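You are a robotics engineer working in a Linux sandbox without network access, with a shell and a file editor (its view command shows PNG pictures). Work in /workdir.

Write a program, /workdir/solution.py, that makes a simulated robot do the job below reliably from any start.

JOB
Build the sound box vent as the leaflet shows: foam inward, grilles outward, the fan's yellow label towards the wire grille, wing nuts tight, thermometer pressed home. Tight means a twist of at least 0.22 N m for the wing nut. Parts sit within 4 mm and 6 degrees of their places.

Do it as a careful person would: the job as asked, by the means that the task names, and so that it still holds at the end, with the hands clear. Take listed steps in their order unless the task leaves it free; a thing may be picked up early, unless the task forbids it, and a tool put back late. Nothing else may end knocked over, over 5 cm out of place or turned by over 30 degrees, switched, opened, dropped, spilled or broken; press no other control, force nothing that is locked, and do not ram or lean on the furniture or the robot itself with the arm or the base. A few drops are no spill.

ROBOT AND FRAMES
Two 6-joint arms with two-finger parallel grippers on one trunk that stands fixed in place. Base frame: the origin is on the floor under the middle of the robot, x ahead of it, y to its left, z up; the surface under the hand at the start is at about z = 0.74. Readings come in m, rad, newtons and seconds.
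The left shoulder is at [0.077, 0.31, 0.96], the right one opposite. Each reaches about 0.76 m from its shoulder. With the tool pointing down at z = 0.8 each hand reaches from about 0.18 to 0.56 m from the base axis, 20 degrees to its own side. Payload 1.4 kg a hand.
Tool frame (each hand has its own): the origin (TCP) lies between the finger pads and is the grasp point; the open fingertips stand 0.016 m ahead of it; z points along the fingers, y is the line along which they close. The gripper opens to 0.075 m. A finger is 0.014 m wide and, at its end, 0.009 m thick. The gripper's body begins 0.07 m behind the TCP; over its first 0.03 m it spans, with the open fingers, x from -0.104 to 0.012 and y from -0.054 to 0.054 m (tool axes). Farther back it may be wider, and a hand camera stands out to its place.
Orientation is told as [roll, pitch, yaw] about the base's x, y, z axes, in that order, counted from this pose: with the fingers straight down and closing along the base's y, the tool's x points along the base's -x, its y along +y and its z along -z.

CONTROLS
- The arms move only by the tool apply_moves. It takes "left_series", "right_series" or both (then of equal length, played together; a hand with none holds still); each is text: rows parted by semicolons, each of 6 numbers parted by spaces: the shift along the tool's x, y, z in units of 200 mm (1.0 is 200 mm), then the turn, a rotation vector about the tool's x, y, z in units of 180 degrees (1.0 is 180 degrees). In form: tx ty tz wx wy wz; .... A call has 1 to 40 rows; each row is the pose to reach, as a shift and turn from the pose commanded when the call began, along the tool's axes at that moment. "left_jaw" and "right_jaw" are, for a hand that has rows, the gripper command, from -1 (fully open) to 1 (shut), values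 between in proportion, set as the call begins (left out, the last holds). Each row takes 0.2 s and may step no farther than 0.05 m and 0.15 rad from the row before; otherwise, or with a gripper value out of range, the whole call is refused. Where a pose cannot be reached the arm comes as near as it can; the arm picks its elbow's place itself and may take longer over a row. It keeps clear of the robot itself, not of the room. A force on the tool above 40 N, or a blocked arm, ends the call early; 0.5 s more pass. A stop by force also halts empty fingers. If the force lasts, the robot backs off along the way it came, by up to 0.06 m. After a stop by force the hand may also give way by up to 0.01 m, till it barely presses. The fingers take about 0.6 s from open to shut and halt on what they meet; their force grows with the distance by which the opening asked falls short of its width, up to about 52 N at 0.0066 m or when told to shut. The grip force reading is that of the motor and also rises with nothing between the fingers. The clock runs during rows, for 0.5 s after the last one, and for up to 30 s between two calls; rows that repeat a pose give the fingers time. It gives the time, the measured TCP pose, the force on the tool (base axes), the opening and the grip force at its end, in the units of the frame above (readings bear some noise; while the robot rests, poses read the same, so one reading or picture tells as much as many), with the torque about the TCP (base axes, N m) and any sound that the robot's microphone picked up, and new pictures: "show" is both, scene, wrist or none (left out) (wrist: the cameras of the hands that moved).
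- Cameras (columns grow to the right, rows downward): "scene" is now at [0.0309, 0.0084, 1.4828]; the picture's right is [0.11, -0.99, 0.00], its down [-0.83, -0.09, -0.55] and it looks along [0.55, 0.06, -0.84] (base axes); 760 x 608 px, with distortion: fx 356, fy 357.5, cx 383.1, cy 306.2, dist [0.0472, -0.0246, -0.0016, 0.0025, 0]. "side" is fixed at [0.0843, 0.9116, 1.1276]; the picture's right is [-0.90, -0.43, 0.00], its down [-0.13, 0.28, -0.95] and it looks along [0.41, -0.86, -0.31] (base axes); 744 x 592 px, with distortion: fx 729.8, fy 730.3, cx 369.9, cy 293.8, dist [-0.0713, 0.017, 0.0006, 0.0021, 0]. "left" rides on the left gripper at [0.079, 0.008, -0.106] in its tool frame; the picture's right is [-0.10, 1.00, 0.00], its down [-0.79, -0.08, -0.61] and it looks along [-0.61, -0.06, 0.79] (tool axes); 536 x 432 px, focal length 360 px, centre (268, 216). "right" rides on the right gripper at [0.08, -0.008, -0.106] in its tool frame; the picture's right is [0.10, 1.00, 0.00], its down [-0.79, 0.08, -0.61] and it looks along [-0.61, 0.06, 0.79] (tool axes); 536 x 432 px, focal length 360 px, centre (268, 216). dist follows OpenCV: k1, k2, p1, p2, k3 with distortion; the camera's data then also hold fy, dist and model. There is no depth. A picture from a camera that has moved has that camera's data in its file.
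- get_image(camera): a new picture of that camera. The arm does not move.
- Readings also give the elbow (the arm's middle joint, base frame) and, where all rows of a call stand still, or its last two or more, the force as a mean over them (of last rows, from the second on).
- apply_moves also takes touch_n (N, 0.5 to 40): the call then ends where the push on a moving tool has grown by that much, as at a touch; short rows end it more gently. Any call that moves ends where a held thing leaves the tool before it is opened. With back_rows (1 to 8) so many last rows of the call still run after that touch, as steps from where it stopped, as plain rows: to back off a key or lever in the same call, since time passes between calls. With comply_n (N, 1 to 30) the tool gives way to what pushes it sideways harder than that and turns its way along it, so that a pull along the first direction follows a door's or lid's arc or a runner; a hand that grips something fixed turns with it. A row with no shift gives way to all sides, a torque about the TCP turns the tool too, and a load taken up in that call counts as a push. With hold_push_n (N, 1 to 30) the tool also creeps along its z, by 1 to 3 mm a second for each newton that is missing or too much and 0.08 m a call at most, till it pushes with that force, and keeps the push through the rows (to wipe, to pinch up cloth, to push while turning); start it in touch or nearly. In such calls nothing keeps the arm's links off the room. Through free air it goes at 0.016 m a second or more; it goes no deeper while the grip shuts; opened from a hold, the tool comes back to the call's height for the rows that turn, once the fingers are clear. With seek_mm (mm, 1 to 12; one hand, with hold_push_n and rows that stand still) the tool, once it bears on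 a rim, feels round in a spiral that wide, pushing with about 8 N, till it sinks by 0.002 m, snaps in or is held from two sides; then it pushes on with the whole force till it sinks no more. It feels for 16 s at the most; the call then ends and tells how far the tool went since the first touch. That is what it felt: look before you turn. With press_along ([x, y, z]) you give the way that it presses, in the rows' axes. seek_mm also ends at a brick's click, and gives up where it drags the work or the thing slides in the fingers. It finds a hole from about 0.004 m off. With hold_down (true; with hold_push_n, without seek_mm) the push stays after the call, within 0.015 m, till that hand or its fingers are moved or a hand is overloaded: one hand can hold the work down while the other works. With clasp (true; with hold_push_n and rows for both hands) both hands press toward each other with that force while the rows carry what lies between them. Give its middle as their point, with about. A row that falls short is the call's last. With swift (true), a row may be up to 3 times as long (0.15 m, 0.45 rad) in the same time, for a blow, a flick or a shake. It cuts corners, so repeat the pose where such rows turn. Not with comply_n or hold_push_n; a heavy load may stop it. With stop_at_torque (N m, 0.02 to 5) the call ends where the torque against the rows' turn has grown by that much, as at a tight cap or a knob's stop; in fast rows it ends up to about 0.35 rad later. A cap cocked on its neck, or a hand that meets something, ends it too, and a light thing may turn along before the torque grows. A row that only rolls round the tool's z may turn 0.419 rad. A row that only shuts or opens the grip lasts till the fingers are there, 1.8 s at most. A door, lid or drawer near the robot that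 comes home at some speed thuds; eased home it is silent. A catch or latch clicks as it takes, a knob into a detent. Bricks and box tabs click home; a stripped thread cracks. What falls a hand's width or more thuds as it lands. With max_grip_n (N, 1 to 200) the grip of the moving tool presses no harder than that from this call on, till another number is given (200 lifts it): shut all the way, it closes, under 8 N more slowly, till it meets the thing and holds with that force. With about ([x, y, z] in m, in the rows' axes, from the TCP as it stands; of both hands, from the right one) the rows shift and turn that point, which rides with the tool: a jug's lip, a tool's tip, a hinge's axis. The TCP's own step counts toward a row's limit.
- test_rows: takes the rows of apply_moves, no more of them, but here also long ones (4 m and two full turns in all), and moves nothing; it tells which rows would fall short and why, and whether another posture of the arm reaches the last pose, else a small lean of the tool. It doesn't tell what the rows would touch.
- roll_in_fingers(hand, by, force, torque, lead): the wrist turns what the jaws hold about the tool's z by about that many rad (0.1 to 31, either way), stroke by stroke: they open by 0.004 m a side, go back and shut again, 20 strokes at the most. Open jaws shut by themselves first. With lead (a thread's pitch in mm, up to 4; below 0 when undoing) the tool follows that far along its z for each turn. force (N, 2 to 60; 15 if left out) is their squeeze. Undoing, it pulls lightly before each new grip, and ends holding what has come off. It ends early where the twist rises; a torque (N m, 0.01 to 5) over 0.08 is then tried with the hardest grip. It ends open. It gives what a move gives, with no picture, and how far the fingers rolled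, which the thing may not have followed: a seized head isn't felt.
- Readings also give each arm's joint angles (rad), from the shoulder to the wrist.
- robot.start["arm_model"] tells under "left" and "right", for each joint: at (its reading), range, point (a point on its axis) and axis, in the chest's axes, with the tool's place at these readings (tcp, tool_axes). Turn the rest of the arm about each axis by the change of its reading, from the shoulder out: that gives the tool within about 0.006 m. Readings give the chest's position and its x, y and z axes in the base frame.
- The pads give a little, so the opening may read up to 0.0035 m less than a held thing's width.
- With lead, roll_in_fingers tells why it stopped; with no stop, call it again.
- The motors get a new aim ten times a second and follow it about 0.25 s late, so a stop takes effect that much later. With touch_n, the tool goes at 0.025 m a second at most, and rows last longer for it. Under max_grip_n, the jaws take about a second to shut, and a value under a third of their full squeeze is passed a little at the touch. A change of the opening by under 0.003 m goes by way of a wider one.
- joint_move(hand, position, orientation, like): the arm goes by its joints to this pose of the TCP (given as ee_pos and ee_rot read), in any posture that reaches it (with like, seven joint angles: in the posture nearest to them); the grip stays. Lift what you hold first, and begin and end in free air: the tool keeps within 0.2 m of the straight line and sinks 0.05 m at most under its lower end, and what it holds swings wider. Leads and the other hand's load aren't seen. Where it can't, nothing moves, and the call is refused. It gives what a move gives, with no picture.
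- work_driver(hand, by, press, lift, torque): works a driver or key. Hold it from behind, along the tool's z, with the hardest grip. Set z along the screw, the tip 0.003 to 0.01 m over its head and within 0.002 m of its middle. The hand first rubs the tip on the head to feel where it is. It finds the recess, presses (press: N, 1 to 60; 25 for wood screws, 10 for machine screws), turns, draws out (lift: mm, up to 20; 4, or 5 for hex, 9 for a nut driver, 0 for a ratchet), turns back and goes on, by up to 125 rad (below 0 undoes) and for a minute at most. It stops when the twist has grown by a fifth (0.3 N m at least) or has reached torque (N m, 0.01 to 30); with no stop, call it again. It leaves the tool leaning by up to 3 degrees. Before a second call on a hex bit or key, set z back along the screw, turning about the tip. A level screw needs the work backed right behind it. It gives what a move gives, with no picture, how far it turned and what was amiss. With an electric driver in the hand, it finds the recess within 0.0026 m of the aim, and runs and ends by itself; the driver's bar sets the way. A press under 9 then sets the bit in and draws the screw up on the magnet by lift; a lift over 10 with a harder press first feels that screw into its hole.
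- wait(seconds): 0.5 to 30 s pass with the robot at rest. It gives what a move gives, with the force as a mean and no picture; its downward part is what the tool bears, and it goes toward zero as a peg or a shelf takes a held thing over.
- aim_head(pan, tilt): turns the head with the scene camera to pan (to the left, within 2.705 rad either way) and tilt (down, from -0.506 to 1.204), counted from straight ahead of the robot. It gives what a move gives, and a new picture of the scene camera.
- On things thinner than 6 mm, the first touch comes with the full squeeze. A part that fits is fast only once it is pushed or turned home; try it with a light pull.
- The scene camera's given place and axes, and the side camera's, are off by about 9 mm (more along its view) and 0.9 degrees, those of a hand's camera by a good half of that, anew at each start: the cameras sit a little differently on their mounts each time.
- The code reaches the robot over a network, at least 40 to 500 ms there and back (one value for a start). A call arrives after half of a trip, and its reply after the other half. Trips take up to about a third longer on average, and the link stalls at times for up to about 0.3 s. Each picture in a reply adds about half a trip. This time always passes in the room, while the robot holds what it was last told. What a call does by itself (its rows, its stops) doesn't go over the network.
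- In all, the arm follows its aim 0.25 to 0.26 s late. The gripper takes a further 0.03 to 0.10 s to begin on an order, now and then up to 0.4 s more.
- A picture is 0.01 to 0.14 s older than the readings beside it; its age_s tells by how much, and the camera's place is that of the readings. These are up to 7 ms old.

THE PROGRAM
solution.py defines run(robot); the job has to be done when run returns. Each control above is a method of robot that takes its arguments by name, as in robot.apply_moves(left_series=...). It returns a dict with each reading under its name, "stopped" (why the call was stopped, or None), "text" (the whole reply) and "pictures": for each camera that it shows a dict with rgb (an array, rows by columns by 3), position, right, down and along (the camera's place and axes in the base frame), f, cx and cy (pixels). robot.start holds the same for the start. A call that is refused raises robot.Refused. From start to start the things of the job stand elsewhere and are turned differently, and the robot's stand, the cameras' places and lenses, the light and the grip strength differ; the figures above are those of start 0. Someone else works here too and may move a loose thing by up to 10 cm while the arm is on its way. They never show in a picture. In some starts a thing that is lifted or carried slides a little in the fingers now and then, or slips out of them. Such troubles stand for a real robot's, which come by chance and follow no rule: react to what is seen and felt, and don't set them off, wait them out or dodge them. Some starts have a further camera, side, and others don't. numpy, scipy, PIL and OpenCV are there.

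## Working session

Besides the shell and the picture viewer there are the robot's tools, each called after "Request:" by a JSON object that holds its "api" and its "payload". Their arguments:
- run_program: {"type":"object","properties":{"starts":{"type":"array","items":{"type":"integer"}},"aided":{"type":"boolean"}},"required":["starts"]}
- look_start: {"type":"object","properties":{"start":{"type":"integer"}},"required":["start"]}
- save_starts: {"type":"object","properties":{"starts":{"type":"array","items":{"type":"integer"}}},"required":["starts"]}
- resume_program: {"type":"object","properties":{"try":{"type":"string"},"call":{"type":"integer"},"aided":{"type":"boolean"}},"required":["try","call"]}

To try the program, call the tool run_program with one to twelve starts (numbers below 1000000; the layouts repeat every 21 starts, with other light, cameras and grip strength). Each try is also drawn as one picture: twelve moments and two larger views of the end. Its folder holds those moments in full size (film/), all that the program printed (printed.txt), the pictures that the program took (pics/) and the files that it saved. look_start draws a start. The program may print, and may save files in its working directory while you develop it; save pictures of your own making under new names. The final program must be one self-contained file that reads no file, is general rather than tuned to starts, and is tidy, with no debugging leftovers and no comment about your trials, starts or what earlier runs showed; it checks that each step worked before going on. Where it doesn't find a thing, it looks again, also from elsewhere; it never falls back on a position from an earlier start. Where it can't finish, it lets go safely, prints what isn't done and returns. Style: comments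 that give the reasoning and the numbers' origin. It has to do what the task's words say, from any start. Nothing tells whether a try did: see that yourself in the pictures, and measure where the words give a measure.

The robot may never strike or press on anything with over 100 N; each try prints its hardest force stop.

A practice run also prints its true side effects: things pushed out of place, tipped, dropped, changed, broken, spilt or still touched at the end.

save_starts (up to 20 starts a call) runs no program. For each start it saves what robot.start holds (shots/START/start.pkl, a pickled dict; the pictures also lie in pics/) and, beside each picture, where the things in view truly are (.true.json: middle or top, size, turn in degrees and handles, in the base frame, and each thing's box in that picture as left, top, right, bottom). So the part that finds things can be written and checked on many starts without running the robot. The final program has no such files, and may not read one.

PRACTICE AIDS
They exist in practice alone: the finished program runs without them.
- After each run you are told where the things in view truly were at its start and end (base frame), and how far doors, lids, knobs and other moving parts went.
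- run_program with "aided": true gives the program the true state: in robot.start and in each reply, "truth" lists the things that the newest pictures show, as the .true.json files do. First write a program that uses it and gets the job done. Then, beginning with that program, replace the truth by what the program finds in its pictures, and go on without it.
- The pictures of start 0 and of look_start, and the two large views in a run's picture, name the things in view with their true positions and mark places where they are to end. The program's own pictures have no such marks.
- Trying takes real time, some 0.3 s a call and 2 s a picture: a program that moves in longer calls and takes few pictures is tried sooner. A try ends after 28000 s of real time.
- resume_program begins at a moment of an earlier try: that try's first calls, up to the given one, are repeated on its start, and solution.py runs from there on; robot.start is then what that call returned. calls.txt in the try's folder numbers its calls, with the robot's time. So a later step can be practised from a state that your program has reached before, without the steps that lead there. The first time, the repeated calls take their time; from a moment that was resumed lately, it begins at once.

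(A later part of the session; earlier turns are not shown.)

```bash
cd /workdir; python3 - <<'E'
import json,glob,pickle
names={}
for s in range(40):
    th={}
    for f in glob.glob(f'/workdir/shots/{s}/pics/*.true.json'):
        for t in json.load(open(f))['things']:
            th[(t['name'],tuple(t.get('centre',[0])))]=t
            names.setdefault(t['name'],t)
    if s in (0,21,9,30,12,33,20,19,1,22):
        print('==',s)
        print('; '.join(f"{t['name']} {t['centre']} {t['yaw']:.0f} {t['tilt']}" for t in th.values() if t['name'] not in('rubber buffer',)))
for n,t in names.items(): print(t)
for s in range(40):
    d=pickle.load(open(f'shots/{s}/start.pkl','rb'))
    print(s,d['left_ee_pos'],d['left_ee_rot'],d['right_ee_pos'],d['right_ee_rot'],d['chest position'],d['head pan, tilt'],d['pictures']['scene']['position'],d['pictures']['scene']['f'],list(d['pictures']), d['pictures']['left']['f'])
E
```

```text
== 0
vent floor [0.369, -0.012, 0.807] -93 0; side wall [0.454, 0.385, 0.797] 1 0; side wall [0.455, 0.33, 0.797] 1 0; foam baffle [0.35, 0.269, 0.797] 1 0; foam baffle [0.703, 0.308, 0.788] 3 0; foam baffle [0.416, 0.515, 0.788] -68 0; louvre panel [0.338, 0.21, 0.797] 1 0; wire grille panel [0.574, 0.212, 0.797] 1 0; blue dust filter [0.456, 0.213, 0.797] 1 0; cooling fan [0.611, -0.365, 0.818] 33 0; vent lid [0.605, -0.003, 0.755] 92 0; wing nut [0.504, -0.241, 0.787] 4 0
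== 1
vent floor [0.434, 0.05, 0.807] -88 0; side wall [0.566, 0.445, 0.797] -7 0; side wall [0.56, 0.391, 0.797] -7 0; foam baffle [0.448, 0.343, 0.797] -7 0; foam baffle [0.552, 0.331, 0.797] -7 0; foam baffle [0.595, 0.533, 0.788] 147 0; louvre panel [0.428, 0.287, 0.797] -7 0; wire grille panel [0.663, 0.259, 0.797] -7 0; blue dust filter [0.546, 0.274, 0.797] -7 0; cooling fan [0.58, -0.194, 0.818] 165 0; vent lid [0.64, 0.05, 0.755] -90 0; wing nut [0.477, -0.172, 0.787] 2 0
== 9
vent floor [0.377, -0.087, 0.807] -81 0; side wall [0.45, 0.382, 0.797] -1 0; side wall [0.45, 0.327, 0.797] -1 0; foam baffle [0.344, 0.268, 0.797] -1 0; foam baffle [0.675, 0.266, 0.75] 89 90; foam baffle [0.554, 0.266, 0.797] -1 0; louvre panel [0.33, 0.209, 0.797] -1 0; wire grille panel [0.566, 0.207, 0.797] -1 0; blue dust filter [0.448, 0.21, 0.797] -1 0; cooling fan [0.47, -0.463, 0.818] -116 0; vent lid [0.59, -0.05, 0.755] -90 0; wing nut [0.381, -0.322, 0.787] -1 0
== 12
vent floor [0.456, -0.028, 0.807] -90 0; side wall [0.568, 0.41, 0.797] 2 0; side wall [0.57, 0.355, 0.797] 2 0; foam baffle [0.467, 0.292, 0.797] 2 0; foam baffle [0.572, 0.295, 0.797] 2 0; foam baffle [0.504, 0.492, 0.788] -69 0; louvre panel [0.455, 0.233, 0.797] 2 0; wire grille panel [0.691, 0.24, 0.797] 2 0; blue dust filter [0.573, 0.238, 0.797] 2 0; cooling fan [0.431, -0.265, 0.752] 91 90; vent lid [0.691, -0.003, 0.755] -87 0; wing nut [0.581, -0.254, 0.787] -3 0
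== 19
vent floor [0.461, 0.094, 0.807] 93 0; side wall [0.545, 0.517, 0.797] 1 0; side wall [0.546, 0.462, 0.797] 1 0; foam baffle [0.442, 0.4, 0.797] 1 0; foam baffle [0.521, 0.605, 0.788] 24 0; foam baffle [0.778, 0.342, 0.788] 64 0; louvre panel [0.431, 0.341, 0.797] 1 0; wire grille panel [0.666, 0.346, 0.797] 1 0; blue dust filter [0.548, 0.345, 0.797] 1 0; cooling fan [0.603, -0.208, 0.818] 6 0; vent lid [0.705, 0.12, 0.755] -92 0; wing nut [0.514, -0.175, 0.787] 6 0
== 20
vent floor [0.475, -0.088, 0.807] -93 0; side wall [0.566, 0.332, 0.797] -2 0; side wall [0.565, 0.277, 0.797] -2 0; foam baffle [0.458, 0.219, 0.797] -2 0; foam baffle [0.484, 0.437, 0.788] -96 0; foam baffle [0.724, 0.413, 0.788] 103 0; louvre panel [0.443, 0.161, 0.797] -2 0; wire grille panel [0.679, 0.155, 0.797] -2 0; blue dust filter [0.561, 0.159, 0.797] -2 0; cooling fan [0.64, -0.372, 0.818] -101 0; vent lid [0.692, -0.08, 0.755] -91 0; wing nut [0.538, -0.317, 0.787] -8 0
== 21
vent floor [0.369, -0.012, 0.807] -93 0; side wall [0.454, 0.385, 0.797] 1 0; side wall [0.455, 0.33, 0.797] 1 0; foam baffle [0.35, 0.269, 0.797] 1 0; foam baffle [0.703, 0.308, 0.788] 3 0; foam baffle [0.416, 0.515, 0.788] -68 0; louvre panel [0.338, 0.21, 0.797] 1 0; wire grille panel [0.574, 0.212, 0.797] 1 0; blue dust filter [0.456, 0.213, 0.797] 1 0; cooling fan [0.611, -0.365, 0.818] 33 0; vent lid [0.605, -0.003, 0.755] 92 0; wing nut [0.504, -0.241, 0.787] 4 0
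== 22
vent floor [0.434, 0.05, 0.807] -88 0; side wall [0.566, 0.445, 0.797] -7 0; side wall [0.559, 0.391, 0.797] -7 0; foam baffle [0.448, 0.343, 0.797] -7 0; foam baffle [0.552, 0.331, 0.797] -7 0; foam baffle [0.595, 0.533, 0.788] 147 0; louvre panel [0.428, 0.287, 0.797] -7 0; wire grille panel [0.663, 0.259, 0.797] -7 0; blue dust filter [0.546, 0.274, 0.797] -7 0; cooling fan [0.58, -0.193, 0.818] 165 0; vent lid [0.64, 0.05, 0.755] -90 0; wing nut [0.477, -0.172, 0.787] 2 0
== 30
vent floor [0.377, -0.087, 0.807] -81 0; side wall [0.45, 0.382, 0.797] -1 0; side wall [0.45, 0.327, 0.797] -1 0; foam baffle [0.344, 0.268, 0.797] -1 0; foam baffle [0.675, 0.266, 0.75] 89 90; foam baffle [0.554, 0.266, 0.797] -1 0; louvre panel [0.33, 0.209, 0.797] -1 0; wire grille panel [0.566, 0.207, 0.797] -1 0; blue dust filter [0.448, 0.21, 0.797] -1 0; cooling fan [0.47, -0.463, 0.818] -116 0; vent lid [0.59, -0.05, 0.755] -90 0; wing nut [0.381, -0.322, 0.787] -1 0
== 33
vent floor [0.456, -0.028, 0.807] -90 0; side wall [0.569, 0.41, 0.797] 1 0; side wall [0.57, 0.355, 0.797] 1 0; foam baffle [0.467, 0.292, 0.797] 1 0; foam baffle [0.572, 0.295, 0.797] 1 0; foam baffle [0.504, 0.492, 0.788] -69 0; louvre panel [0.455, 0.233, 0.797] 1 0; wire grille panel [0.691, 0.239, 0.797] 1 0; blue dust filter [0.573, 0.238, 0.797] 1 0; cooling fan [0.431, -0.265, 0.752] 91 90; vent lid [0.691, -0.003, 0.755] -87 0; wing nut [0.581, -0.254, 0.787] -3 0
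{'name': 'vent floor', 'centre': [0.369, -0.012, 0.807], 'size': [0.32, 0.17, 0.134], 'yaw': -93.0, 'tilt': 0, 'foot_top_z': [0.74, 0.874], 'box': [383, 224, 567, 400]}
{'name': 'side wall', 'centre': [0.454, 0.385, 0.797], 'size': [0.292, 0.016, 0.096], 'yaw': 1.0, 'tilt': 0, 'foot_top_z': [0.749, 0.845], 'box': [143, 337, 411, 481]}
{'name': 'foam baffle', 'centre': [0.35, 0.269, 0.797], 'size': [0.06, 0.021, 0.096], 'yaw': 1.0, 'tilt': 0, 'foot_top_z': [0.749, 0.845], 'box': [384, 335, 444, 424]}
{'name': 'louvre panel', 'centre': [0.338, 0.21, 0.797], 'size': [0.088, 0.015, 0.096], 'yaw': 1.0, 'tilt': 0, 'foot_top_z': [0.749, 0.845], 'box': [405, 318, 486, 407]}
{'name': 'wire grille panel', 'centre': [0.574, 0.212, 0.797], 'size': [0.088, 0.015, 0.096], 'yaw': 1.0, 'tilt': 0, 'foot_top_z': [0.749, 0.845], 'box': [229, 290, 296, 342]}
{'name': 'blue dust filter', 'centre': [0.456, 0.213, 0.797], 'size': [0.088, 0.012, 0.096], 'yaw': 1.0, 'tilt': 0, 'foot_top_z': [0.749, 0.845], 'box': [312, 304, 385, 358]}
{'name': 'cooling fan', 'centre': [0.611, -0.365, 0.818], 'size': [0.08, 0.025, 0.08], 'yaw': 33.0, 'tilt': 0, 'foot_top_z': [0.778, 0.858], 'box': [414, 218, 435, 244]}
{'name': 'vent lid', 'centre': [0.605, -0.003, 0.755], 'size': [0.32, 0.17, 0.031], 'yaw': 92.0, 'tilt': 0, 'foot_top_z': [0.74, 0.771], 'box': [245, 279, 415, 345]}
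{'name': 'rubber buffer', 'centre': [0.444, -0.245, 0.782], 'size': [0.022, 0.021, 0.009], 'yaw': -86.0, 'tilt': 0, 'foot_top_z': [0.778, 0.787], 'box': [472, 262, 485, 270]}
{'name': 'wing nut', 'centre': [0.504, -0.241, 0.787], 'size': [0.037, 0.015, 0.018], 'yaw': 4.0, 'tilt': 0, 'foot_top_z': [0.778, 0.796], 'box': [434, 254, 456, 266]}
0 [0.2671, 0.4536, 0.9989] [0.0, 0.005, 0.01] [0.3175, -0.5304, 0.9607] [-0.009, -0.011, -0.012] [-0.0001, 0.0, 0.9601] [0.108, 0.99] [0.0309 0.0084 1.4828] 356.0 ['scene', 'right', 'left', 'side'] 360.5
1 [0.2476, 0.4827, 0.9552] [0.0, 0.014, 0.01] [0.2726, -0.4418, 0.9981] [-0.004, 0.019, -0.009] [0.0, 0.0001, 0.9601] [0.065, 0.988] [0.0313 0.005  1.4829] 356.2 ['scene', 'right', 'left', 'side'] 360.5
2 [0.296, 0.4072, 0.9798] [0.0, 0.016, 0.012] [0.3204, -0.2699, 0.9578] [0.012, -0.002, 0.005] [0.0001, 0.0001, 0.9599] [-0.103, 1.0] [ 0.0302 -0.0079  1.482 ] 377.7 ['scene', 'right', 'left', 'side'] 360.5
3 [0.3294, 0.2188, 0.9567] [0.012, 0.005, -0.005] [0.2693, -0.0482, 0.9576] [-0.009, -0.011, 0.016] [-0.0001, 0.0, 0.96] [0.278, 1.044] [0.0244 0.02   1.4787] 395.4 ['scene', 'right', 'left', 'side'] 360.5
4 [0.2159, 0.5128, 1.0204] [0.007, 0.005, 0.012] [0.2951, -0.4054, 0.954] [-0.003, 0.023, -0.011] [-0.0, 0.0, 0.9601] [0.098, 0.848] [0.0403 0.0085 1.4944] 398.2 ['scene', 'right', 'left', 'side'] 360.5
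5 [0.2734, 0.4507, 0.9546] [0.004, 0.011, 0.012] [0.309, -0.1194, 0.9587] [0.01, 0.005, 0.012] [0.0002, -0.0001, 0.9601] [0.077, 0.932] [0.035  0.0062 1.4873] 364.6 ['scene', 'right', 'left', 'side'] 360.5
6 [0.2406, 0.4881, 0.9805] [0.009, 0.005, 0.01] [0.2783, -0.4336, 0.993] [-0.002, 0.017, -0.01] [0.0001, -0.0002, 0.9601] [0.127, 1.143] [0.0188 0.0083 1.4719] 335.8 ['scene', 'right', 'left', 'side'] 360.5
7 [0.2663, 0.4553, 1.0165] [0.005, 0.009, 0.01] [0.2603, -0.4715, 0.9773] [-0.009, 0.002, -0.007] [0.0, -0.0, 0.9599] [0.063, 0.808] [0.044  0.0057 1.4969] 351.8 ['scene', 'right', 'left', 'side'] 360.5
8 [0.2791, 0.4384, 0.995] [0.007, 0.009, 0.008] [0.2433, -0.4852, 0.9874] [-0.007, 0.007, -0.009] [-0.0, -0.0, 0.96] [-0.024, 1.119] [ 0.0214 -0.0017  1.4735] 342.9 ['scene', 'right', 'left', 'side'] 360.5
9 [0.2847, 0.4228, 0.9551] [0.0, 0.019, 0.01] [0.2827, -0.5652, 0.96] [-0.007, -0.007, -0.012] [0.0001, 0.0001, 0.96] [-0.065, 1.152] [ 0.0186 -0.0042  1.4713] 324.0 ['scene', 'right', 'left', 'side'] 360.5
10 [0.2542, 0.5863, 0.9585] [0.014, 0.0, 0.014] [0.296, -0.4007, 0.9561] [0.0, 0.017, -0.007] [-0.0, 0.0002, 0.9601] [0.115, 1.058] [0.0258 0.0083 1.4777] 325.7 ['scene', 'right', 'left', 'side'] 360.5
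11 [0.3358, 0.2686, 0.9575] [0.009, -0.002, -0.002] [0.2879, -0.417, 0.9556] [0.002, 0.018, -0.014] [0.0, 0.0002, 0.9601] [0.145, 1.068] [0.0246 0.0103 1.4769] 320.1 ['scene', 'right', 'left', 'side'] 360.5
12 [0.2707, 0.4566, 0.9559] [0.01, 0.007, 0.009] [0.2576, -0.4741, 1.0232] [-0.009, 0.005, -0.012] [-0.0001, 0.0, 0.9599] [-0.014, 1.004] [ 3.0300e-02 -1.1000e-03  1.4818e+00] 394.5 ['scene', 'right', 'left', 'side'] 360.5
13 [0.2874, 0.4229, 0.9855] [0.007, 0.014, 0.011] [0.231, -0.5018, 0.985] [-0.007, 0.004, -0.012] [-0.0001, 0.0, 0.9601] [0.007, 1.096] [2.3300e-02 5.0000e-04 1.4748e+00] 348.3 ['scene', 'right', 'left', 'side'] 360.5
14 [0.288, 0.4182, 0.9551] [0.004, 0.021, 0.009] [0.2863, -0.1707, 0.9997] [0.009, 0.005, 0.005] [0.0001, 0.0, 0.96] [0.002, 1.038] [2.7600e-02 1.0000e-04 1.4791e+00] 371.4 ['scene', 'right', 'left', 'side'] 360.5
15 [0.2658, 0.4546, 0.9558] [0.0, 0.019, 0.009] [0.3548, -0.17, 0.9576] [0.007, 0.003, 0.009] [-0.0, 0.0, 0.96] [0.073, 1.127] [0.0204 0.0048 1.4728] 380.9 ['scene', 'right', 'left', 'side'] 360.5
16 [0.2504, 0.4823, 0.9553] [0.004, 0.007, 0.009] [0.2723, -0.4448, 0.9896] [-0.005, 0.017, -0.011] [-0.0, 0.0001, 0.9601] [0.054, 0.805] [0.0432 0.0049 1.4984] 319.7 ['scene', 'right', 'left', 'side'] 360.5
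17 [0.3069, 0.1264, 0.959] [-0.011, 0.0, -0.014] [0.3167, -0.0988, 0.9806] [0.007, 0.007, 0.012] [-0.0001, 0.0, 0.96] [-0.012, 1.03] [ 2.8300e-02 -8.0000e-04  1.4797e+00] 388.9 ['scene', 'right', 'left', 'side'] 360.5
18 [0.2938, 0.4144, 0.9859] [0.005, 0.009, 0.011] [0.2219, -0.5074, 0.9567] [-0.007, 0.007, -0.014] [0.0, -0.0002, 0.9598] [-0.202, 0.976] [ 0.0307 -0.0158  1.4839] 354.6 ['scene', 'right', 'left', 'side'] 360.5
19 [0.2699, 0.576, 0.9603] [0.014, -0.002, 0.01] [0.2932, -0.4167, 0.9568] [-0.005, 0.019, -0.009] [0.0, 0.0, 0.9599] [0.237, 0.97] [0.0305 0.0184 1.4843] 347.9 ['scene', 'right', 'left', 'side'] 360.5
20 [0.2796, 0.4423, 0.9992] [0.009, 0.002, 0.009] [0.2941, -0.1571, 1.0105] [0.007, 0.003, 0.009] [0.0001, 0.0001, 0.96] [0.035, 1.028] [0.0285 0.0025 1.4799] 354.5 ['scene', 'right', 'left', 'side'] 360.5
21 [0.2675, 0.4539, 0.998] [0.002, 0.003, 0.01] [0.3175, -0.5301, 0.9607] [-0.009, -0.01, -0.012] [-0.0, 0.0002, 0.96] [0.147, 1.035] [0.0303 0.0112 1.4737] 357.6 ['scene', 'right', 'left', 'side'] 360.5
22 [0.2475, 0.4828, 0.9552] [0.0, 0.014, 0.012] [0.2743, -0.4444, 0.9537] [-0.004, 0.019, -0.009] [0.0001, 0.0002, 0.96] [-0.044, 0.878] [ 0.0389 -0.0037  1.4919] 340.4 ['scene', 'right', 'left', 'side'] 360.5
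23 [0.2957, 0.4074, 0.9562] [0.0, 0.016, 0.012] [0.3322, -0.2618, 0.9579] [0.012, 0.0, 0.007] [-0.0001, -0.0, 0.9599] [-0.038, 1.019] [ 0.0291 -0.0029  1.4806] 354.5 ['scene', 'right', 'left', 'side'] 360.5
24 [0.3186, 0.2369, 1.0236] [0.011, 0.0, -0.004] [0.2635, -0.0569, 0.9585] [0.01, 0.009, 0.016] [-0.0001, 0.0, 0.9601] [0.274, 1.045] [0.0244 0.0198 1.4785] 389.6 ['scene', 'right', 'left', 'side'] 360.5
25 [0.2139, 0.5112, 0.9579] [0.014, -0.004, 0.012] [0.2949, -0.4044, 0.9552] [0.002, 0.021, -0.011] [0.0002, -0.0001, 0.96] [0.171, 1.087] [0.023  0.0119 1.4757] 353.4 ['scene', 'right', 'left', 'side'] 360.5
26 [0.2731, 0.4507, 0.9545] [0.004, 0.012, 0.012] [0.3038, -0.1327, 0.9583] [0.009, 0.004, 0.014] [-0.0, 0.0, 0.9601] [0.099, 0.993] [0.0307 0.0076 1.4825] 328.8 ['scene', 'right', 'left', 'side'] 360.5
27 [0.241, 0.4889, 1.0014] [0.01, 0.004, 0.01] [0.2802, -0.436, 0.9545] [-0.002, 0.017, -0.011] [-0.0001, 0.0002, 0.9599] [0.178, 0.82] [0.0409 0.0156 1.4968] 344.7 ['scene', 'right', 'left', 'side'] 360.5
28 [0.2668, 0.4573, 0.9548] [0.002, 0.016, 0.01] [0.2584, -0.4693, 0.9564] [-0.007, 0.007, -0.007] [-0.0001, -0.0, 0.96] [0.042, 0.834] [0.0415 0.0037 1.4956] 368.3 ['scene', 'right', 'left', 'side'] 360.5
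29 [0.2774, 0.4386, 0.9574] [0.0, 0.021, 0.009] [0.2875, -0.1687, 1.0033] [0.01, 0.002, 0.005] [0.0001, 0.0, 0.9599] [-0.068, 0.925] [ 0.0357 -0.0055  1.488 ] 362.2 ['scene', 'right', 'left', 'side'] 360.5
30 [0.2859, 0.4229, 0.9573] [-0.002, 0.014, 0.011] [0.2763, -0.1867, 1.0218] [0.011, 0.007, 0.005] [0.0001, -0.0001, 0.9601] [-0.072, 1.031] [ 0.0288 -0.0053  1.4785] 389.0 ['scene', 'right', 'left', 'side'] 360.5
31 [0.212, 0.5087, 1.0238] [0.012, 0.0, 0.004] [0.2964, -0.4006, 0.9561] [0.0, 0.017, -0.007] [0.0, -0.0002, 0.9601] [0.335, 1.091] [0.0198 0.023  1.4754] 345.6 ['scene', 'right', 'left', 'side'] 360.5
32 [0.2272, 0.5001, 1.012] [0.009, 0.002, 0.009] [0.3192, -0.0926, 0.9582] [0.002, -0.002, 0.019] [0.0, -0.0001, 0.9598] [0.187, 0.991] [0.0298 0.0144 1.4826] 317.4 ['scene', 'right', 'left', 'side'] 360.5
33 [0.2708, 0.4557, 0.9829] [0.003, 0.005, 0.009] [0.2562, -0.4723, 0.9831] [-0.009, 0.007, -0.012] [0.0001, 0.0002, 0.96] [0.031, 1.094] [0.0234 0.0021 1.4752] 369.9 ['scene', 'right', 'left', 'side'] 360.5
34 [0.268, 0.0535, 0.9854] [0.007, -0.005, -0.012] [0.3388, -0.1995, 0.9578] [0.009, 0.005, 0.011] [0.0001, 0.0001, 0.9598] [0.005, 1.042] [2.7500e-02 3.0000e-04 1.4789e+00] 382.9 ['scene', 'right', 'left', 'side'] 360.5
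35 [0.2908, 0.4197, 1.0059] [0.007, 0.014, 0.008] [0.3305, -0.2139, 0.9579] [0.011, 0.002, 0.005] [-0.0002, -0.0001, 0.9601] [-0.045, 1.065] [ 0.0257 -0.0033  1.4773] 380.2 ['scene', 'right', 'left', 'side'] 360.5
36 [0.3119, 0.1115, 0.9586] [-0.011, 0.005, -0.008] [0.2978, -0.1476, 1.0202] [0.007, 0.003, 0.01] [0.0001, -0.0001, 0.9599] [0.059, 1.019] [0.029  0.0045 1.4805] 388.7 ['scene', 'right', 'left', 'side'] 360.5
37 [0.3049, 0.542, 0.9599] [0.012, -0.002, 0.01] [0.263, -0.0641, 1.0056] [0.005, 0.0, 0.017] [-0.0, -0.0, 0.9598] [0.117, 1.002] [0.0299 0.009  1.4819] 344.1 ['scene', 'right', 'left', 'side'] 360.5
38 [0.2974, 0.1507, 1.0101] [-0.009, 0.004, -0.007] [0.2564, -0.0914, 0.9971] [-0.002, -0.002, 0.014] [0.0001, 0.0001, 0.9599] [0.045, 1.03] [0.0299 0.0034 1.4771] 322.0 ['scene', 'right', 'left', 'side'] 360.5
39 [0.2701, 0.0381, 0.9593] [0.0, -0.009, -0.012] [0.2223, -0.507, 1.0194] [-0.005, 0.007, -0.014] [-0.0, 0.0, 0.9601] [-0.155, 0.995] [ 0.03   -0.012   1.4824] 343.0 ['scene', 'right', 'left', 'side'] 360.5
```

Request:
{"api": "look_start", "payload": {"start": 20}}

```text
t: 0.0
left_ee_pos: [0.2796, 0.4423, 0.9992]
left_ee_rot: [0.009, 0.002, 0.009]
left_wrist_force: [-0.3, 0.4, 0.5]
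left_wrist_torque: [-0.02, 0.02, 0.02]
left_grip_width: 0.0751
left_grasp_force: 0.0
left_joint angles: [-0.49, 0.103, 0.0, 1.641, 1.395, 1.58, -0.482]
left_elbow: [0.0992, 0.3211, 1.2223]
right_ee_pos: [0.2941, -0.1571, 1.0105]
right_ee_rot: [0.007, 0.003, 0.009]
right_wrist_force: [0.0, -0.1, -0.3]
right_wrist_torque: [0.03, -0.04, 0.0]
right_grip_width: 0.075
right_grasp_force: 0.1
right_joint angles: [0.471, 0.162, 0.0, 1.529, 1.452, 1.564, 0.464]
right_elbow: [0.1167, -0.2697, 1.2204]
chest position: [0.0001, 0.0001, 0.96]
chest axes: [[1.0, 0.0, 0.0], [0.0, 1.0, 0.0], [0.0, 0.0, 1.0]]
head pan, tilt: [0.035, 1.028]
pictures: runs/003_start20/pics/000_scene.png, runs/003_start20/pics/000_right.png, runs/003_start20/pics/000_left.png, runs/003_start20/pics/000_side.png
```

```bash
cd /workdir; mkdir -p dev; cat > dev/base.py <<'E'
import numpy as np, pickle, time
from scipy.spatial.transform import Rotation as Rot
DOWN = np.diag([-1.0, 1.0, -1.0])
def rv(v): return Rot.from_rotvec(np.asarray(v, float)).as_matrix()
def lg(R): return Rot.from_matrix(R).as_rotvec()
def rpy(r, p, y): return Rot.from_euler('xyz', [r, p, y]).as_matrix() @ DOWN
class Kin:
    def __init__(s, m, chest):
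        idx = [0, 1, 3, 4, 5, 6]
        s.q0 = np.array(m['at'])[idx]; s.rng = np.array(m['range'])[idx]
        s.pt = np.array(m['point'])[idx] + chest
        s.ax = np.array(m['axis'])[idx]; s.ax /= np.linalg.norm(s.ax, axis=1)[:, None]
        s.tcp = np.array(m['tcp']) + chest
        s.R = Rot.from_matrix(np.array(m['tool_axes']).T).as_matrix()
    def fk(s, q, jac=False):
        R = np.eye(3); t = np.zeros(3); P = []; A = []
        for i in range(6):
            P.append(R @ s.pt[i] + t); A.append(R @ s.ax[i])
            Ri = rv(s.ax[i] * (q[i] - s.q0[i]))
            t = t + R @ (s.pt[i] - Ri @ s.pt[i]); R = R @ Ri
        p = R @ s.tcp + t; Rt = R @ s.R
        if not jac: return p, Rt
        A = np.array(A); P = np.array(P)
        return p, Rt, np.vstack([np.cross(A, p - P).T, A.T]), P
    def ik(s, p, R, q=None, n=60):
        q = np.array(s.q0 if q is None else q, float)
        for _ in range(n):
            pp, RR, J, _ = s.fk(q, True)
            e = np.r_[p - pp, 0.3 * lg(R @ RR.T)]; J[3:] *= 0.3
            if np.linalg.norm(e) < 1e-5: break
            dq = J.T @ np.linalg.solve(J @ J.T + 1e-5 * np.eye(6), e)
            dq *= min(1, 0.4 / np.abs(dq).max())
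            q = np.clip(q + dq, s.rng[:, 0], s.rng[:, 1])
        return q, np.linalg.norm(e)
class Bot:
    def __init__(s, robot):
        s.r = robot; s.last = robot.start; s.log = []
        s.kin = {h: Kin(robot.start['arm_model'][h], np.array([0, 0, .96])) for h in ('left', 'right')} if 'arm_model' in robot.start else None
    def call(s, name, **k):
        o = getattr(s.r, name)(**k)
        if 'left_ee_pos' in o: s.last = o
        s.log.append((name, k, o)); return o
    def pose(s, h): return np.array(s.last[h + '_ee_pos']), rpy(*s.last[h + '_ee_rot'])
    def rows(s, dp, dw, step=.04, turn=.12):
        n = int(max(1, np.ceil(np.linalg.norm(dp) / step), np.ceil(np.linalg.norm(dw) / turn)))
        return '; '.join(' '.join('%.5f' % v for v in np.r_[dp / .2, dw / np.pi] * (i + 1) / n) for i in range(n))
    def go(s, h, p, R, jaw=None, step=.04, **k):
        p0, R0 = s.pose(h)
        if jaw is not None: k[h + '_jaw'] = jaw
        k[h + '_series'] = s.rows(R0.T @ (np.array(p) - p0), lg(R0.T @ R), step)
        o = s.call('apply_moves', **k)
        p1, R1 = s.pose(h)
        print(h, 'go', np.round(p, 3), 'err mm', np.round((p1 - p) * 1e3, 1), 'deg', np.round(np.degrees(lg(R1 @ R.T)), 1), o['stopped'], o[h + '_wrist_force'], 't', o['t'])
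        return o
    def save(s): pickle.dump(s.log, open('log.pkl', 'wb'))
E
cat > dev/e1.py <<'E'
def run(robot):
    b = Bot(robot)
    d = np.radians
    b.go('right', [.35, -.3, 1.05], rpy(0, d(-20), 0))
    for y, z, x in [(-.1, 1.0, .66), (-.1, .92, .66), (-.1, .85, .64)]:
        b.go('right', [.55, y, max(z, .95)], rpy(0, d(-35), d(10)))
        o = b.go('right', [x, y, z], rpy(0, d(-35), d(10)), show='wrist')
    print(o['text'])
    b.go('right', [.55, -.1, 1.0], rpy(0, d(-35), d(10)))
    b.go('right', [.35, -.35, 1.05], rpy(0, d(-20), 0))
    b.go('left', [.35, .3, 1.05], rpy(0, d(-20), 0))
    for y, z, x in [(.12, 1.0, .68), (.12, .92, .67), (0.02, .9, .66)]:
        o = b.go('left', [x, y, z], rpy(0, d(-35), d(-10)), show='wrist')
    b.save()
E
cat dev/base.py dev/e1.py > solution.py
python3 - <<'E'
import sys; sys.path.insert(0,'/workdir/dev')
from base import *
import cv2
d=pickle.load(open('/workdir/shots/0/start.pkl','rb'))
for h in ('left','right'):
    k=Kin(d['arm_model'][h],np.array([0,0,.96]))
    p,R=k.fk(k.q0); print(p, np.degrees(lg(R@rpy(*d[h+'_ee_rot']).T)))
    c=d['pictures'][h]; Rt=rpy(*d[h+'_ee_rot'])
    print(Rt.T@(c['position']-p), Rt.T@c['right'],Rt.T@c['down'],Rt.T@c['along'])
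c=d['pictures']['scene']
def ray(c,u,v):
    K=np.array([[c['f'],0,c['cx']],[0,c['fy'],c['cy']],[0,0,1]])
    x=cv2.undistortPoints(np.array([[[u,v]]],float),K,c['dist']).ravel()
    return c['right']*x[0]+c['down']*x[1]+c['along']
for u,v in [(323,239),(476,249),(222,176),(606,206),(110,385),(693,443)]:
    r=ray(c,u,v); print(c['position']+r*(.74-c['position'][2])/r[2])
E
```

```text
[0.267  0.4535 0.9989] [ 0.00411071  0.02868753 -0.01718568]
[ 0.07805765  0.00767564 -0.10591104] [-0.09796671  0.99517021  0.00181019] [-0.78702561 -0.07630445 -0.61214276] [-0.60917764 -0.06135513  0.79066401]
[ 0.3175 -0.5303  0.9608] [ 0.02714659  0.02794529 -0.05734462]
[ 0.0797578  -0.00802689 -0.1061158 ] [0.09626893 0.99536975 0.00128353] [-0.78703933  0.07686414 -0.61199628] [-0.60936916  0.05783901  0.79076228]
[0.72228379 0.25555086 0.74      ]
[ 0.73042659 -0.1738075   0.74      ]
[0.95535461 0.63318084 0.74      ]
[ 0.93997375 -0.55977343  0.74      ]
[0.24989762 0.62415267 0.74      ]
[ 0.26322762 -0.57372563  0.74      ]
```

Request:
{"api": "run_program", "payload": {"starts": [0], "aided": true}}

```text
start 0: the program ran to its end; ended at 20 s after 13 calls; force stops 0; side effects: none; picture: runs/004_start0/film.png
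truly, at the start (base frame, m): vent floor middle [0.369, -0.012, 0.807], turned -93.0 degrees; side wall middle [0.454, 0.385, 0.797], turned 1.0 degrees; side wall middle [0.455, 0.33, 0.797], turned 1.0 degrees; foam baffle middle [0.35, 0.269, 0.797], turned 1.0 degrees; foam baffle middle [0.703, 0.308, 0.788], turned 3.0 degrees; foam baffle middle [0.416, 0.515, 0.788], turned -68.0 degrees; louvre panel middle [0.338, 0.21, 0.797], turned 1.0 degrees; wire grille panel middle [0.574, 0.212, 0.797], turned 1.0 degrees; blue dust filter middle [0.456, 0.213, 0.797], turned 1.0 degrees; cooling fan middle [0.611, -0.365, 0.818], turned 33.0 degrees; vent lid middle [0.605, -0.003, 0.755], turned 92.0 degrees; rubber buffer middle [0.444, -0.245, 0.782], turned -86.0 degrees; rubber buffer middle [0.447, -0.3, 0.782], turned -86.0 degrees; rubber buffer middle [0.451, -0.355, 0.782], turned -86.0 degrees; rubber buffer middle [0.454, -0.41, 0.782], turned -86.0 degrees; wing nut middle [0.504, -0.241, 0.787], turned 4.0 degrees
truly, at the end (base frame, m): vent floor middle [0.369, -0.012, 0.807], turned -93.0 degrees; side wall middle [0.454, 0.385, 0.797], turned 1.0 degrees; side wall middle [0.455, 0.33, 0.797], turned 1.0 degrees; foam baffle middle [0.35, 0.269, 0.797], turned 1.0 degrees; foam baffle middle [0.703, 0.308, 0.788], turned 3.0 degrees; foam baffle middle [0.416, 0.515, 0.788], turned -68.0 degrees; louvre panel middle [0.338, 0.21, 0.797], turned 1.0 degrees; wire grille panel middle [0.574, 0.212, 0.797], turned 1.0 degrees; blue dust filter middle [0.456, 0.213, 0.797], turned 1.0 degrees; cooling fan middle [0.611, -0.365, 0.818], turned 33.0 degrees; vent lid middle [0.605, -0.003, 0.755], turned 92.0 degrees; rubber buffer middle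 [0.444, -0.245, 0.782], turned -86.0 degrees; rubber buffer middle [0.447, -0.3, 0.782], turned -86.0 degrees; rubber buffer middle [0.451, -0.355, 0.782], turned -86.0 degrees; rubber buffer middle [0.454, -0.41, 0.782], turned -86.0 degrees; wing nut middle [0.504, -0.241, 0.787], turned 4.0 degrees
right go [ 0.35 -0.3   1.05] err mm [-2.7  2.3 -6.6] deg [0.5 1.9 1.8] None [0.0, 0.1, -0.9] t 2.1
right go [ 0.55 -0.1   1.  ] err mm [ 9.2 -8.3 14.3] deg [ 0.3 -2.2 -1. ] None [-3.7, -1.6, -2.7] t 4.2
right go [ 0.66 -0.1   1.  ] err mm [-59.4  -1.   20.7] deg [ 1.3 -5.1 -1.8] None [-3.1, -0.2, -0.6] t 5.0
right go [ 0.55 -0.1   0.95] err mm [-17.2 -13.5 -27.1] deg [-3.6  6.6 -0.4] None [3.8, 2.1, 0.7] t 6.4
right go [ 0.66 -0.1   0.92] err mm [-31.1   3.1  35.9] deg [ 1.5 -3.3 -0.1] None [-3.2, -0.8, -0.2] t 7.8
right go [ 0.55 -0.1   0.95] err mm [ -9.   -4.5 -16.1] deg [-1.2  4.7  1.6] None [2.4, 1.0, 0.7] t 8.9
right go [ 0.64 -0.1   0.85] err mm [ 8.5  4.5 14.4] deg [ 1.3 -2.9 -1.3] None [-5.6, -2.8, -1.7] t 10.4
t: 10.4
left_ee_pos: [0.2671, 0.4536, 0.9989]
left_ee_rot: [0.0, 0.005, 0.01]
left_wrist_force: [-0.1, -0.2, 0.1]
left_wrist_torque: [-0.02, -0.01, -0.03]
left_grip_width: 0.0748
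left_grasp_force: 0.0
left_joint angles: [-0.548, 0.091, 0.0, 1.656, 1.4, 1.574, -0.539]
left_elbow: [0.0973, 0.319, 1.2246]
right_ee_pos: [0.6485, -0.0955, 0.8644]
right_ee_rot: [0.017, -0.665, 0.141]
right_wrist_force: [-5.6, -2.8, -1.7]
right_wrist_torque: [0.01, -0.05, -0.02]
right_grip_width: 0.075
right_grasp_force: 0.0
right_joint angles: [0.353, 1.127, 0.0, 0.653, 0.705, 1.682, 0.166]
right_elbow: [0.3004, -0.2103, 1.0752]
right joints allow a turn about the tool's z of: [1.92, -2.269]
chest position: [-0.0001, 0.0, 0.9601]
chest axes: [[1.0, 0.0, 0.0], [0.0, 1.0, 0.0], [0.0, 0.0, 1.0]]
head pan, tilt: [0.108, 0.99]
right go [ 0.55 -0.1   1.  ] err mm [12.   1.7 -5.7] deg [ 0.2 -0.6  1.1] None [4.4, 1.0, 2.4] t 12.0
right go [ 0.35 -0.35  1.05] err mm [-5.9 -3.6 10.9] deg [-1.6  0.2 -2.4] None [0.9, -0.6, 1.1] t 14.4
left go [0.35 0.3  1.05] err mm [-5.6 -0.8 -8.3] deg [-0.5  2.7 -1.7] None [-0.8, -0.2, -1.1] t 15.9
left go [0.68 0.12 1.  ] err mm [-94.2  64.4  41. ] deg [-0.3  0.   3.7] None [-2.9, 0.6, -1.0] t 17.9
left go [0.67 0.12 0.92] err mm [-75.6  49.5  65.9] deg [1.  4.6 2.9] None [-2.1, 0.6, 0.0] t 18.9
left go [0.66 0.02 0.9 ] err mm [-59.  138.9  86.2] deg [0.3 2.8 2.3] None [0.9, -0.2, 0.6] t 19.7
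```

```bash
cd /workdir; ls -R runs/004_start0; cat runs/004_start0/calls.txt | cut -c1-300; cat > dev/mont.py <<'E'
import sys,cv2,numpy as np
# usage: mont.py out scale cols files...
out,sc,cols=sys.argv[1],float(sys.argv[2]),int(sys.argv[3])
ims=[]
for f in sys.argv[4:]:
    rot=f.endswith(':r'); f=f[:-2] if rot else f
    im=cv2.imread(f)
    if rot: im=im[::-1,::-1].copy()
    im=cv2.resize(im,None,fx=sc,fy=sc,interpolation=cv2.INTER_CUBIC if sc>1 else cv2.INTER_AREA)
    cv2.putText(im,f.split('/')[-1][:-4],(4,14),0,.5,(0,255,255),1)
    ims.append(im)
H=max(i.shape[0] for i in ims);W=max(i.shape[1] for i in ims)
rows=(len(ims)+cols-1)//cols
o=np.zeros((rows*H,min(cols,len(ims))*W,3),np.uint8)
for k,i in enumerate(ims): o[k//cols*H:k//cols*H+i.shape[0],k%cols*W:k%cols*W+i.shape[1]]=i
cv2.imwrite(out,o)
E
python3 dev/mont.py tmp/a.png 1.2 3 $(for f in runs/004_start0/pics/0*[1-9]_{right,left}.png; do echo $f:r; done)
```

```text
runs/004_start0:
calls.txt
film
film.png
log.pkl
pics
printed.txt
solution.py

runs/004_start0/film:
00_0s.png
01_0s.png
02_6s.png
03_6s.png
04_6s.png
05_12s.png
06_12s.png
07_18s.png
08_18s.png
09_18s.png
10_20s.png
11_20s.png

runs/004_start0/pics:
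000_left.json
000_left.png
000_right.json
000_right.png
000_scene.json
000_scene.png
000_side.json
000_side.png
003_right.json
003_right.png
006_right.json
006_right.png
008_right.json
008_right.png
013_left.json
013_left.png
015_left.json
015_left.png
016_left.json
016_left.png
1 2.1 s apply_moves
2 4.2 s apply_moves
3 5.0 s apply_moves
4 6.4 s apply_moves
5 7.8 s apply_moves
6 8.9 s apply_moves
7 10.4 s apply_moves
8 12.0 s apply_moves
9 14.4 s apply_moves
10 15.9 s apply_moves
11 17.9 s apply_moves
12 18.9 s apply_moves
13 19.7 s apply_moves
```

View /workdir/tmp/a.png

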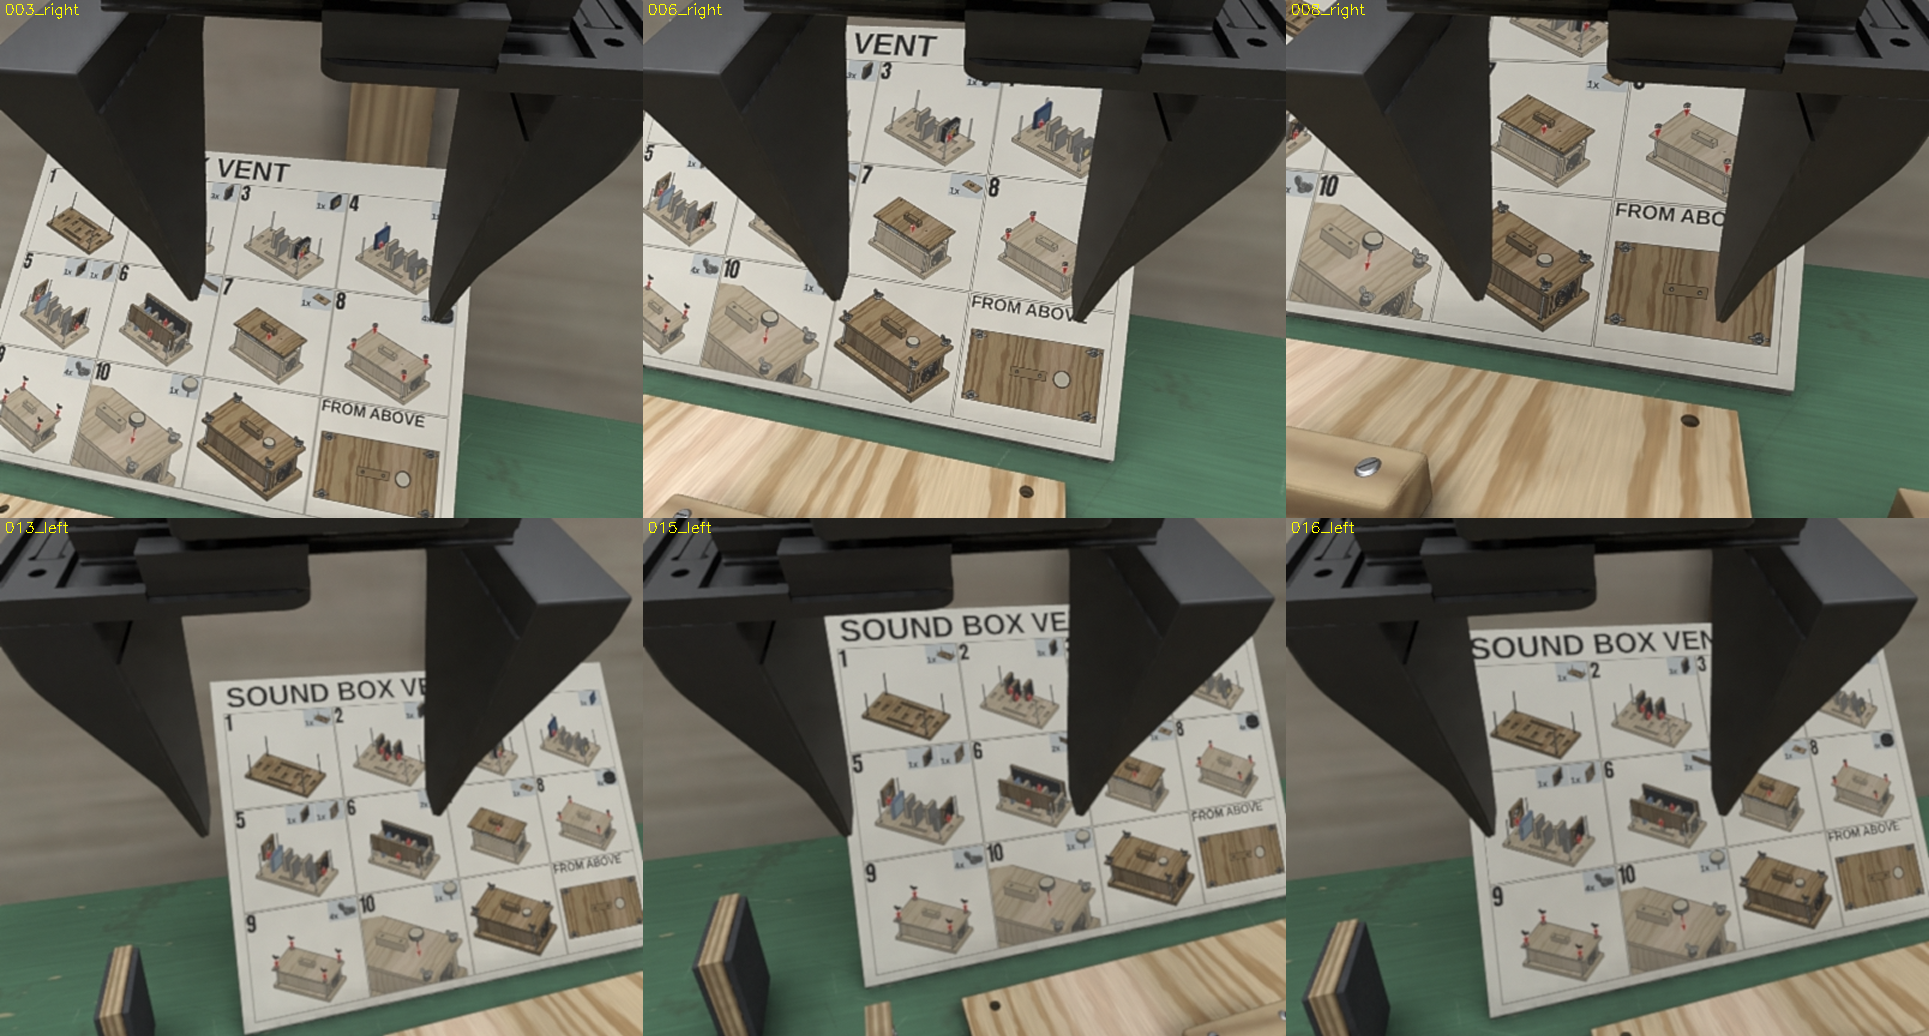

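```bash
cd /workdir; cat > dev/crop.py <<'E'
import sys,cv2,numpy as np
# crop.py out scale cols file:x0,y0,x1,y1[:r] ...   (coordinates after the optional half turn)
out,sc,cols=sys.argv[1],float(sys.argv[2]),int(sys.argv[3])
ims=[]
for a in sys.argv[4:]:
    p=a.split(':'); im=cv2.imread(p[0])
    if 'r' in p[2:]: im=im[::-1,::-1]
    x0,y0,x1,y1=map(int,p[1].split(','))
    ims.append(cv2.resize(im[y0:y1,x0:x1],None,fx=sc,fy=sc,interpolation=cv2.INTER_CUBIC))
H=max(i.shape[0] for i in ims);W=max(i.shape[1] for i in ims)
rows=(len(ims)+cols-1)//cols
o=np.zeros((rows*H,min(cols,len(ims))*W,3),np.uint8)
for k,i in enumerate(ims): o[k//cols*H:k//cols*H+i.shape[0],k%cols*W:k%cols*W+i.shape[1]]=i
cv2.imwrite(out,o)
E
P=runs/004_start0/pics; python3 dev/crop.py tmp/a.png 4 3 $P/006_right.png:180,50,380,160:r $P/006_right.png:0,110,110,220:r $P/008_right.png:130,150,260,280:r $P/015_left.png:160,100,360,210:r $P/015_left.png:170,190,370,300:r $P/008_right.png:0,140,130,280:r
```

```text
(no output)
```

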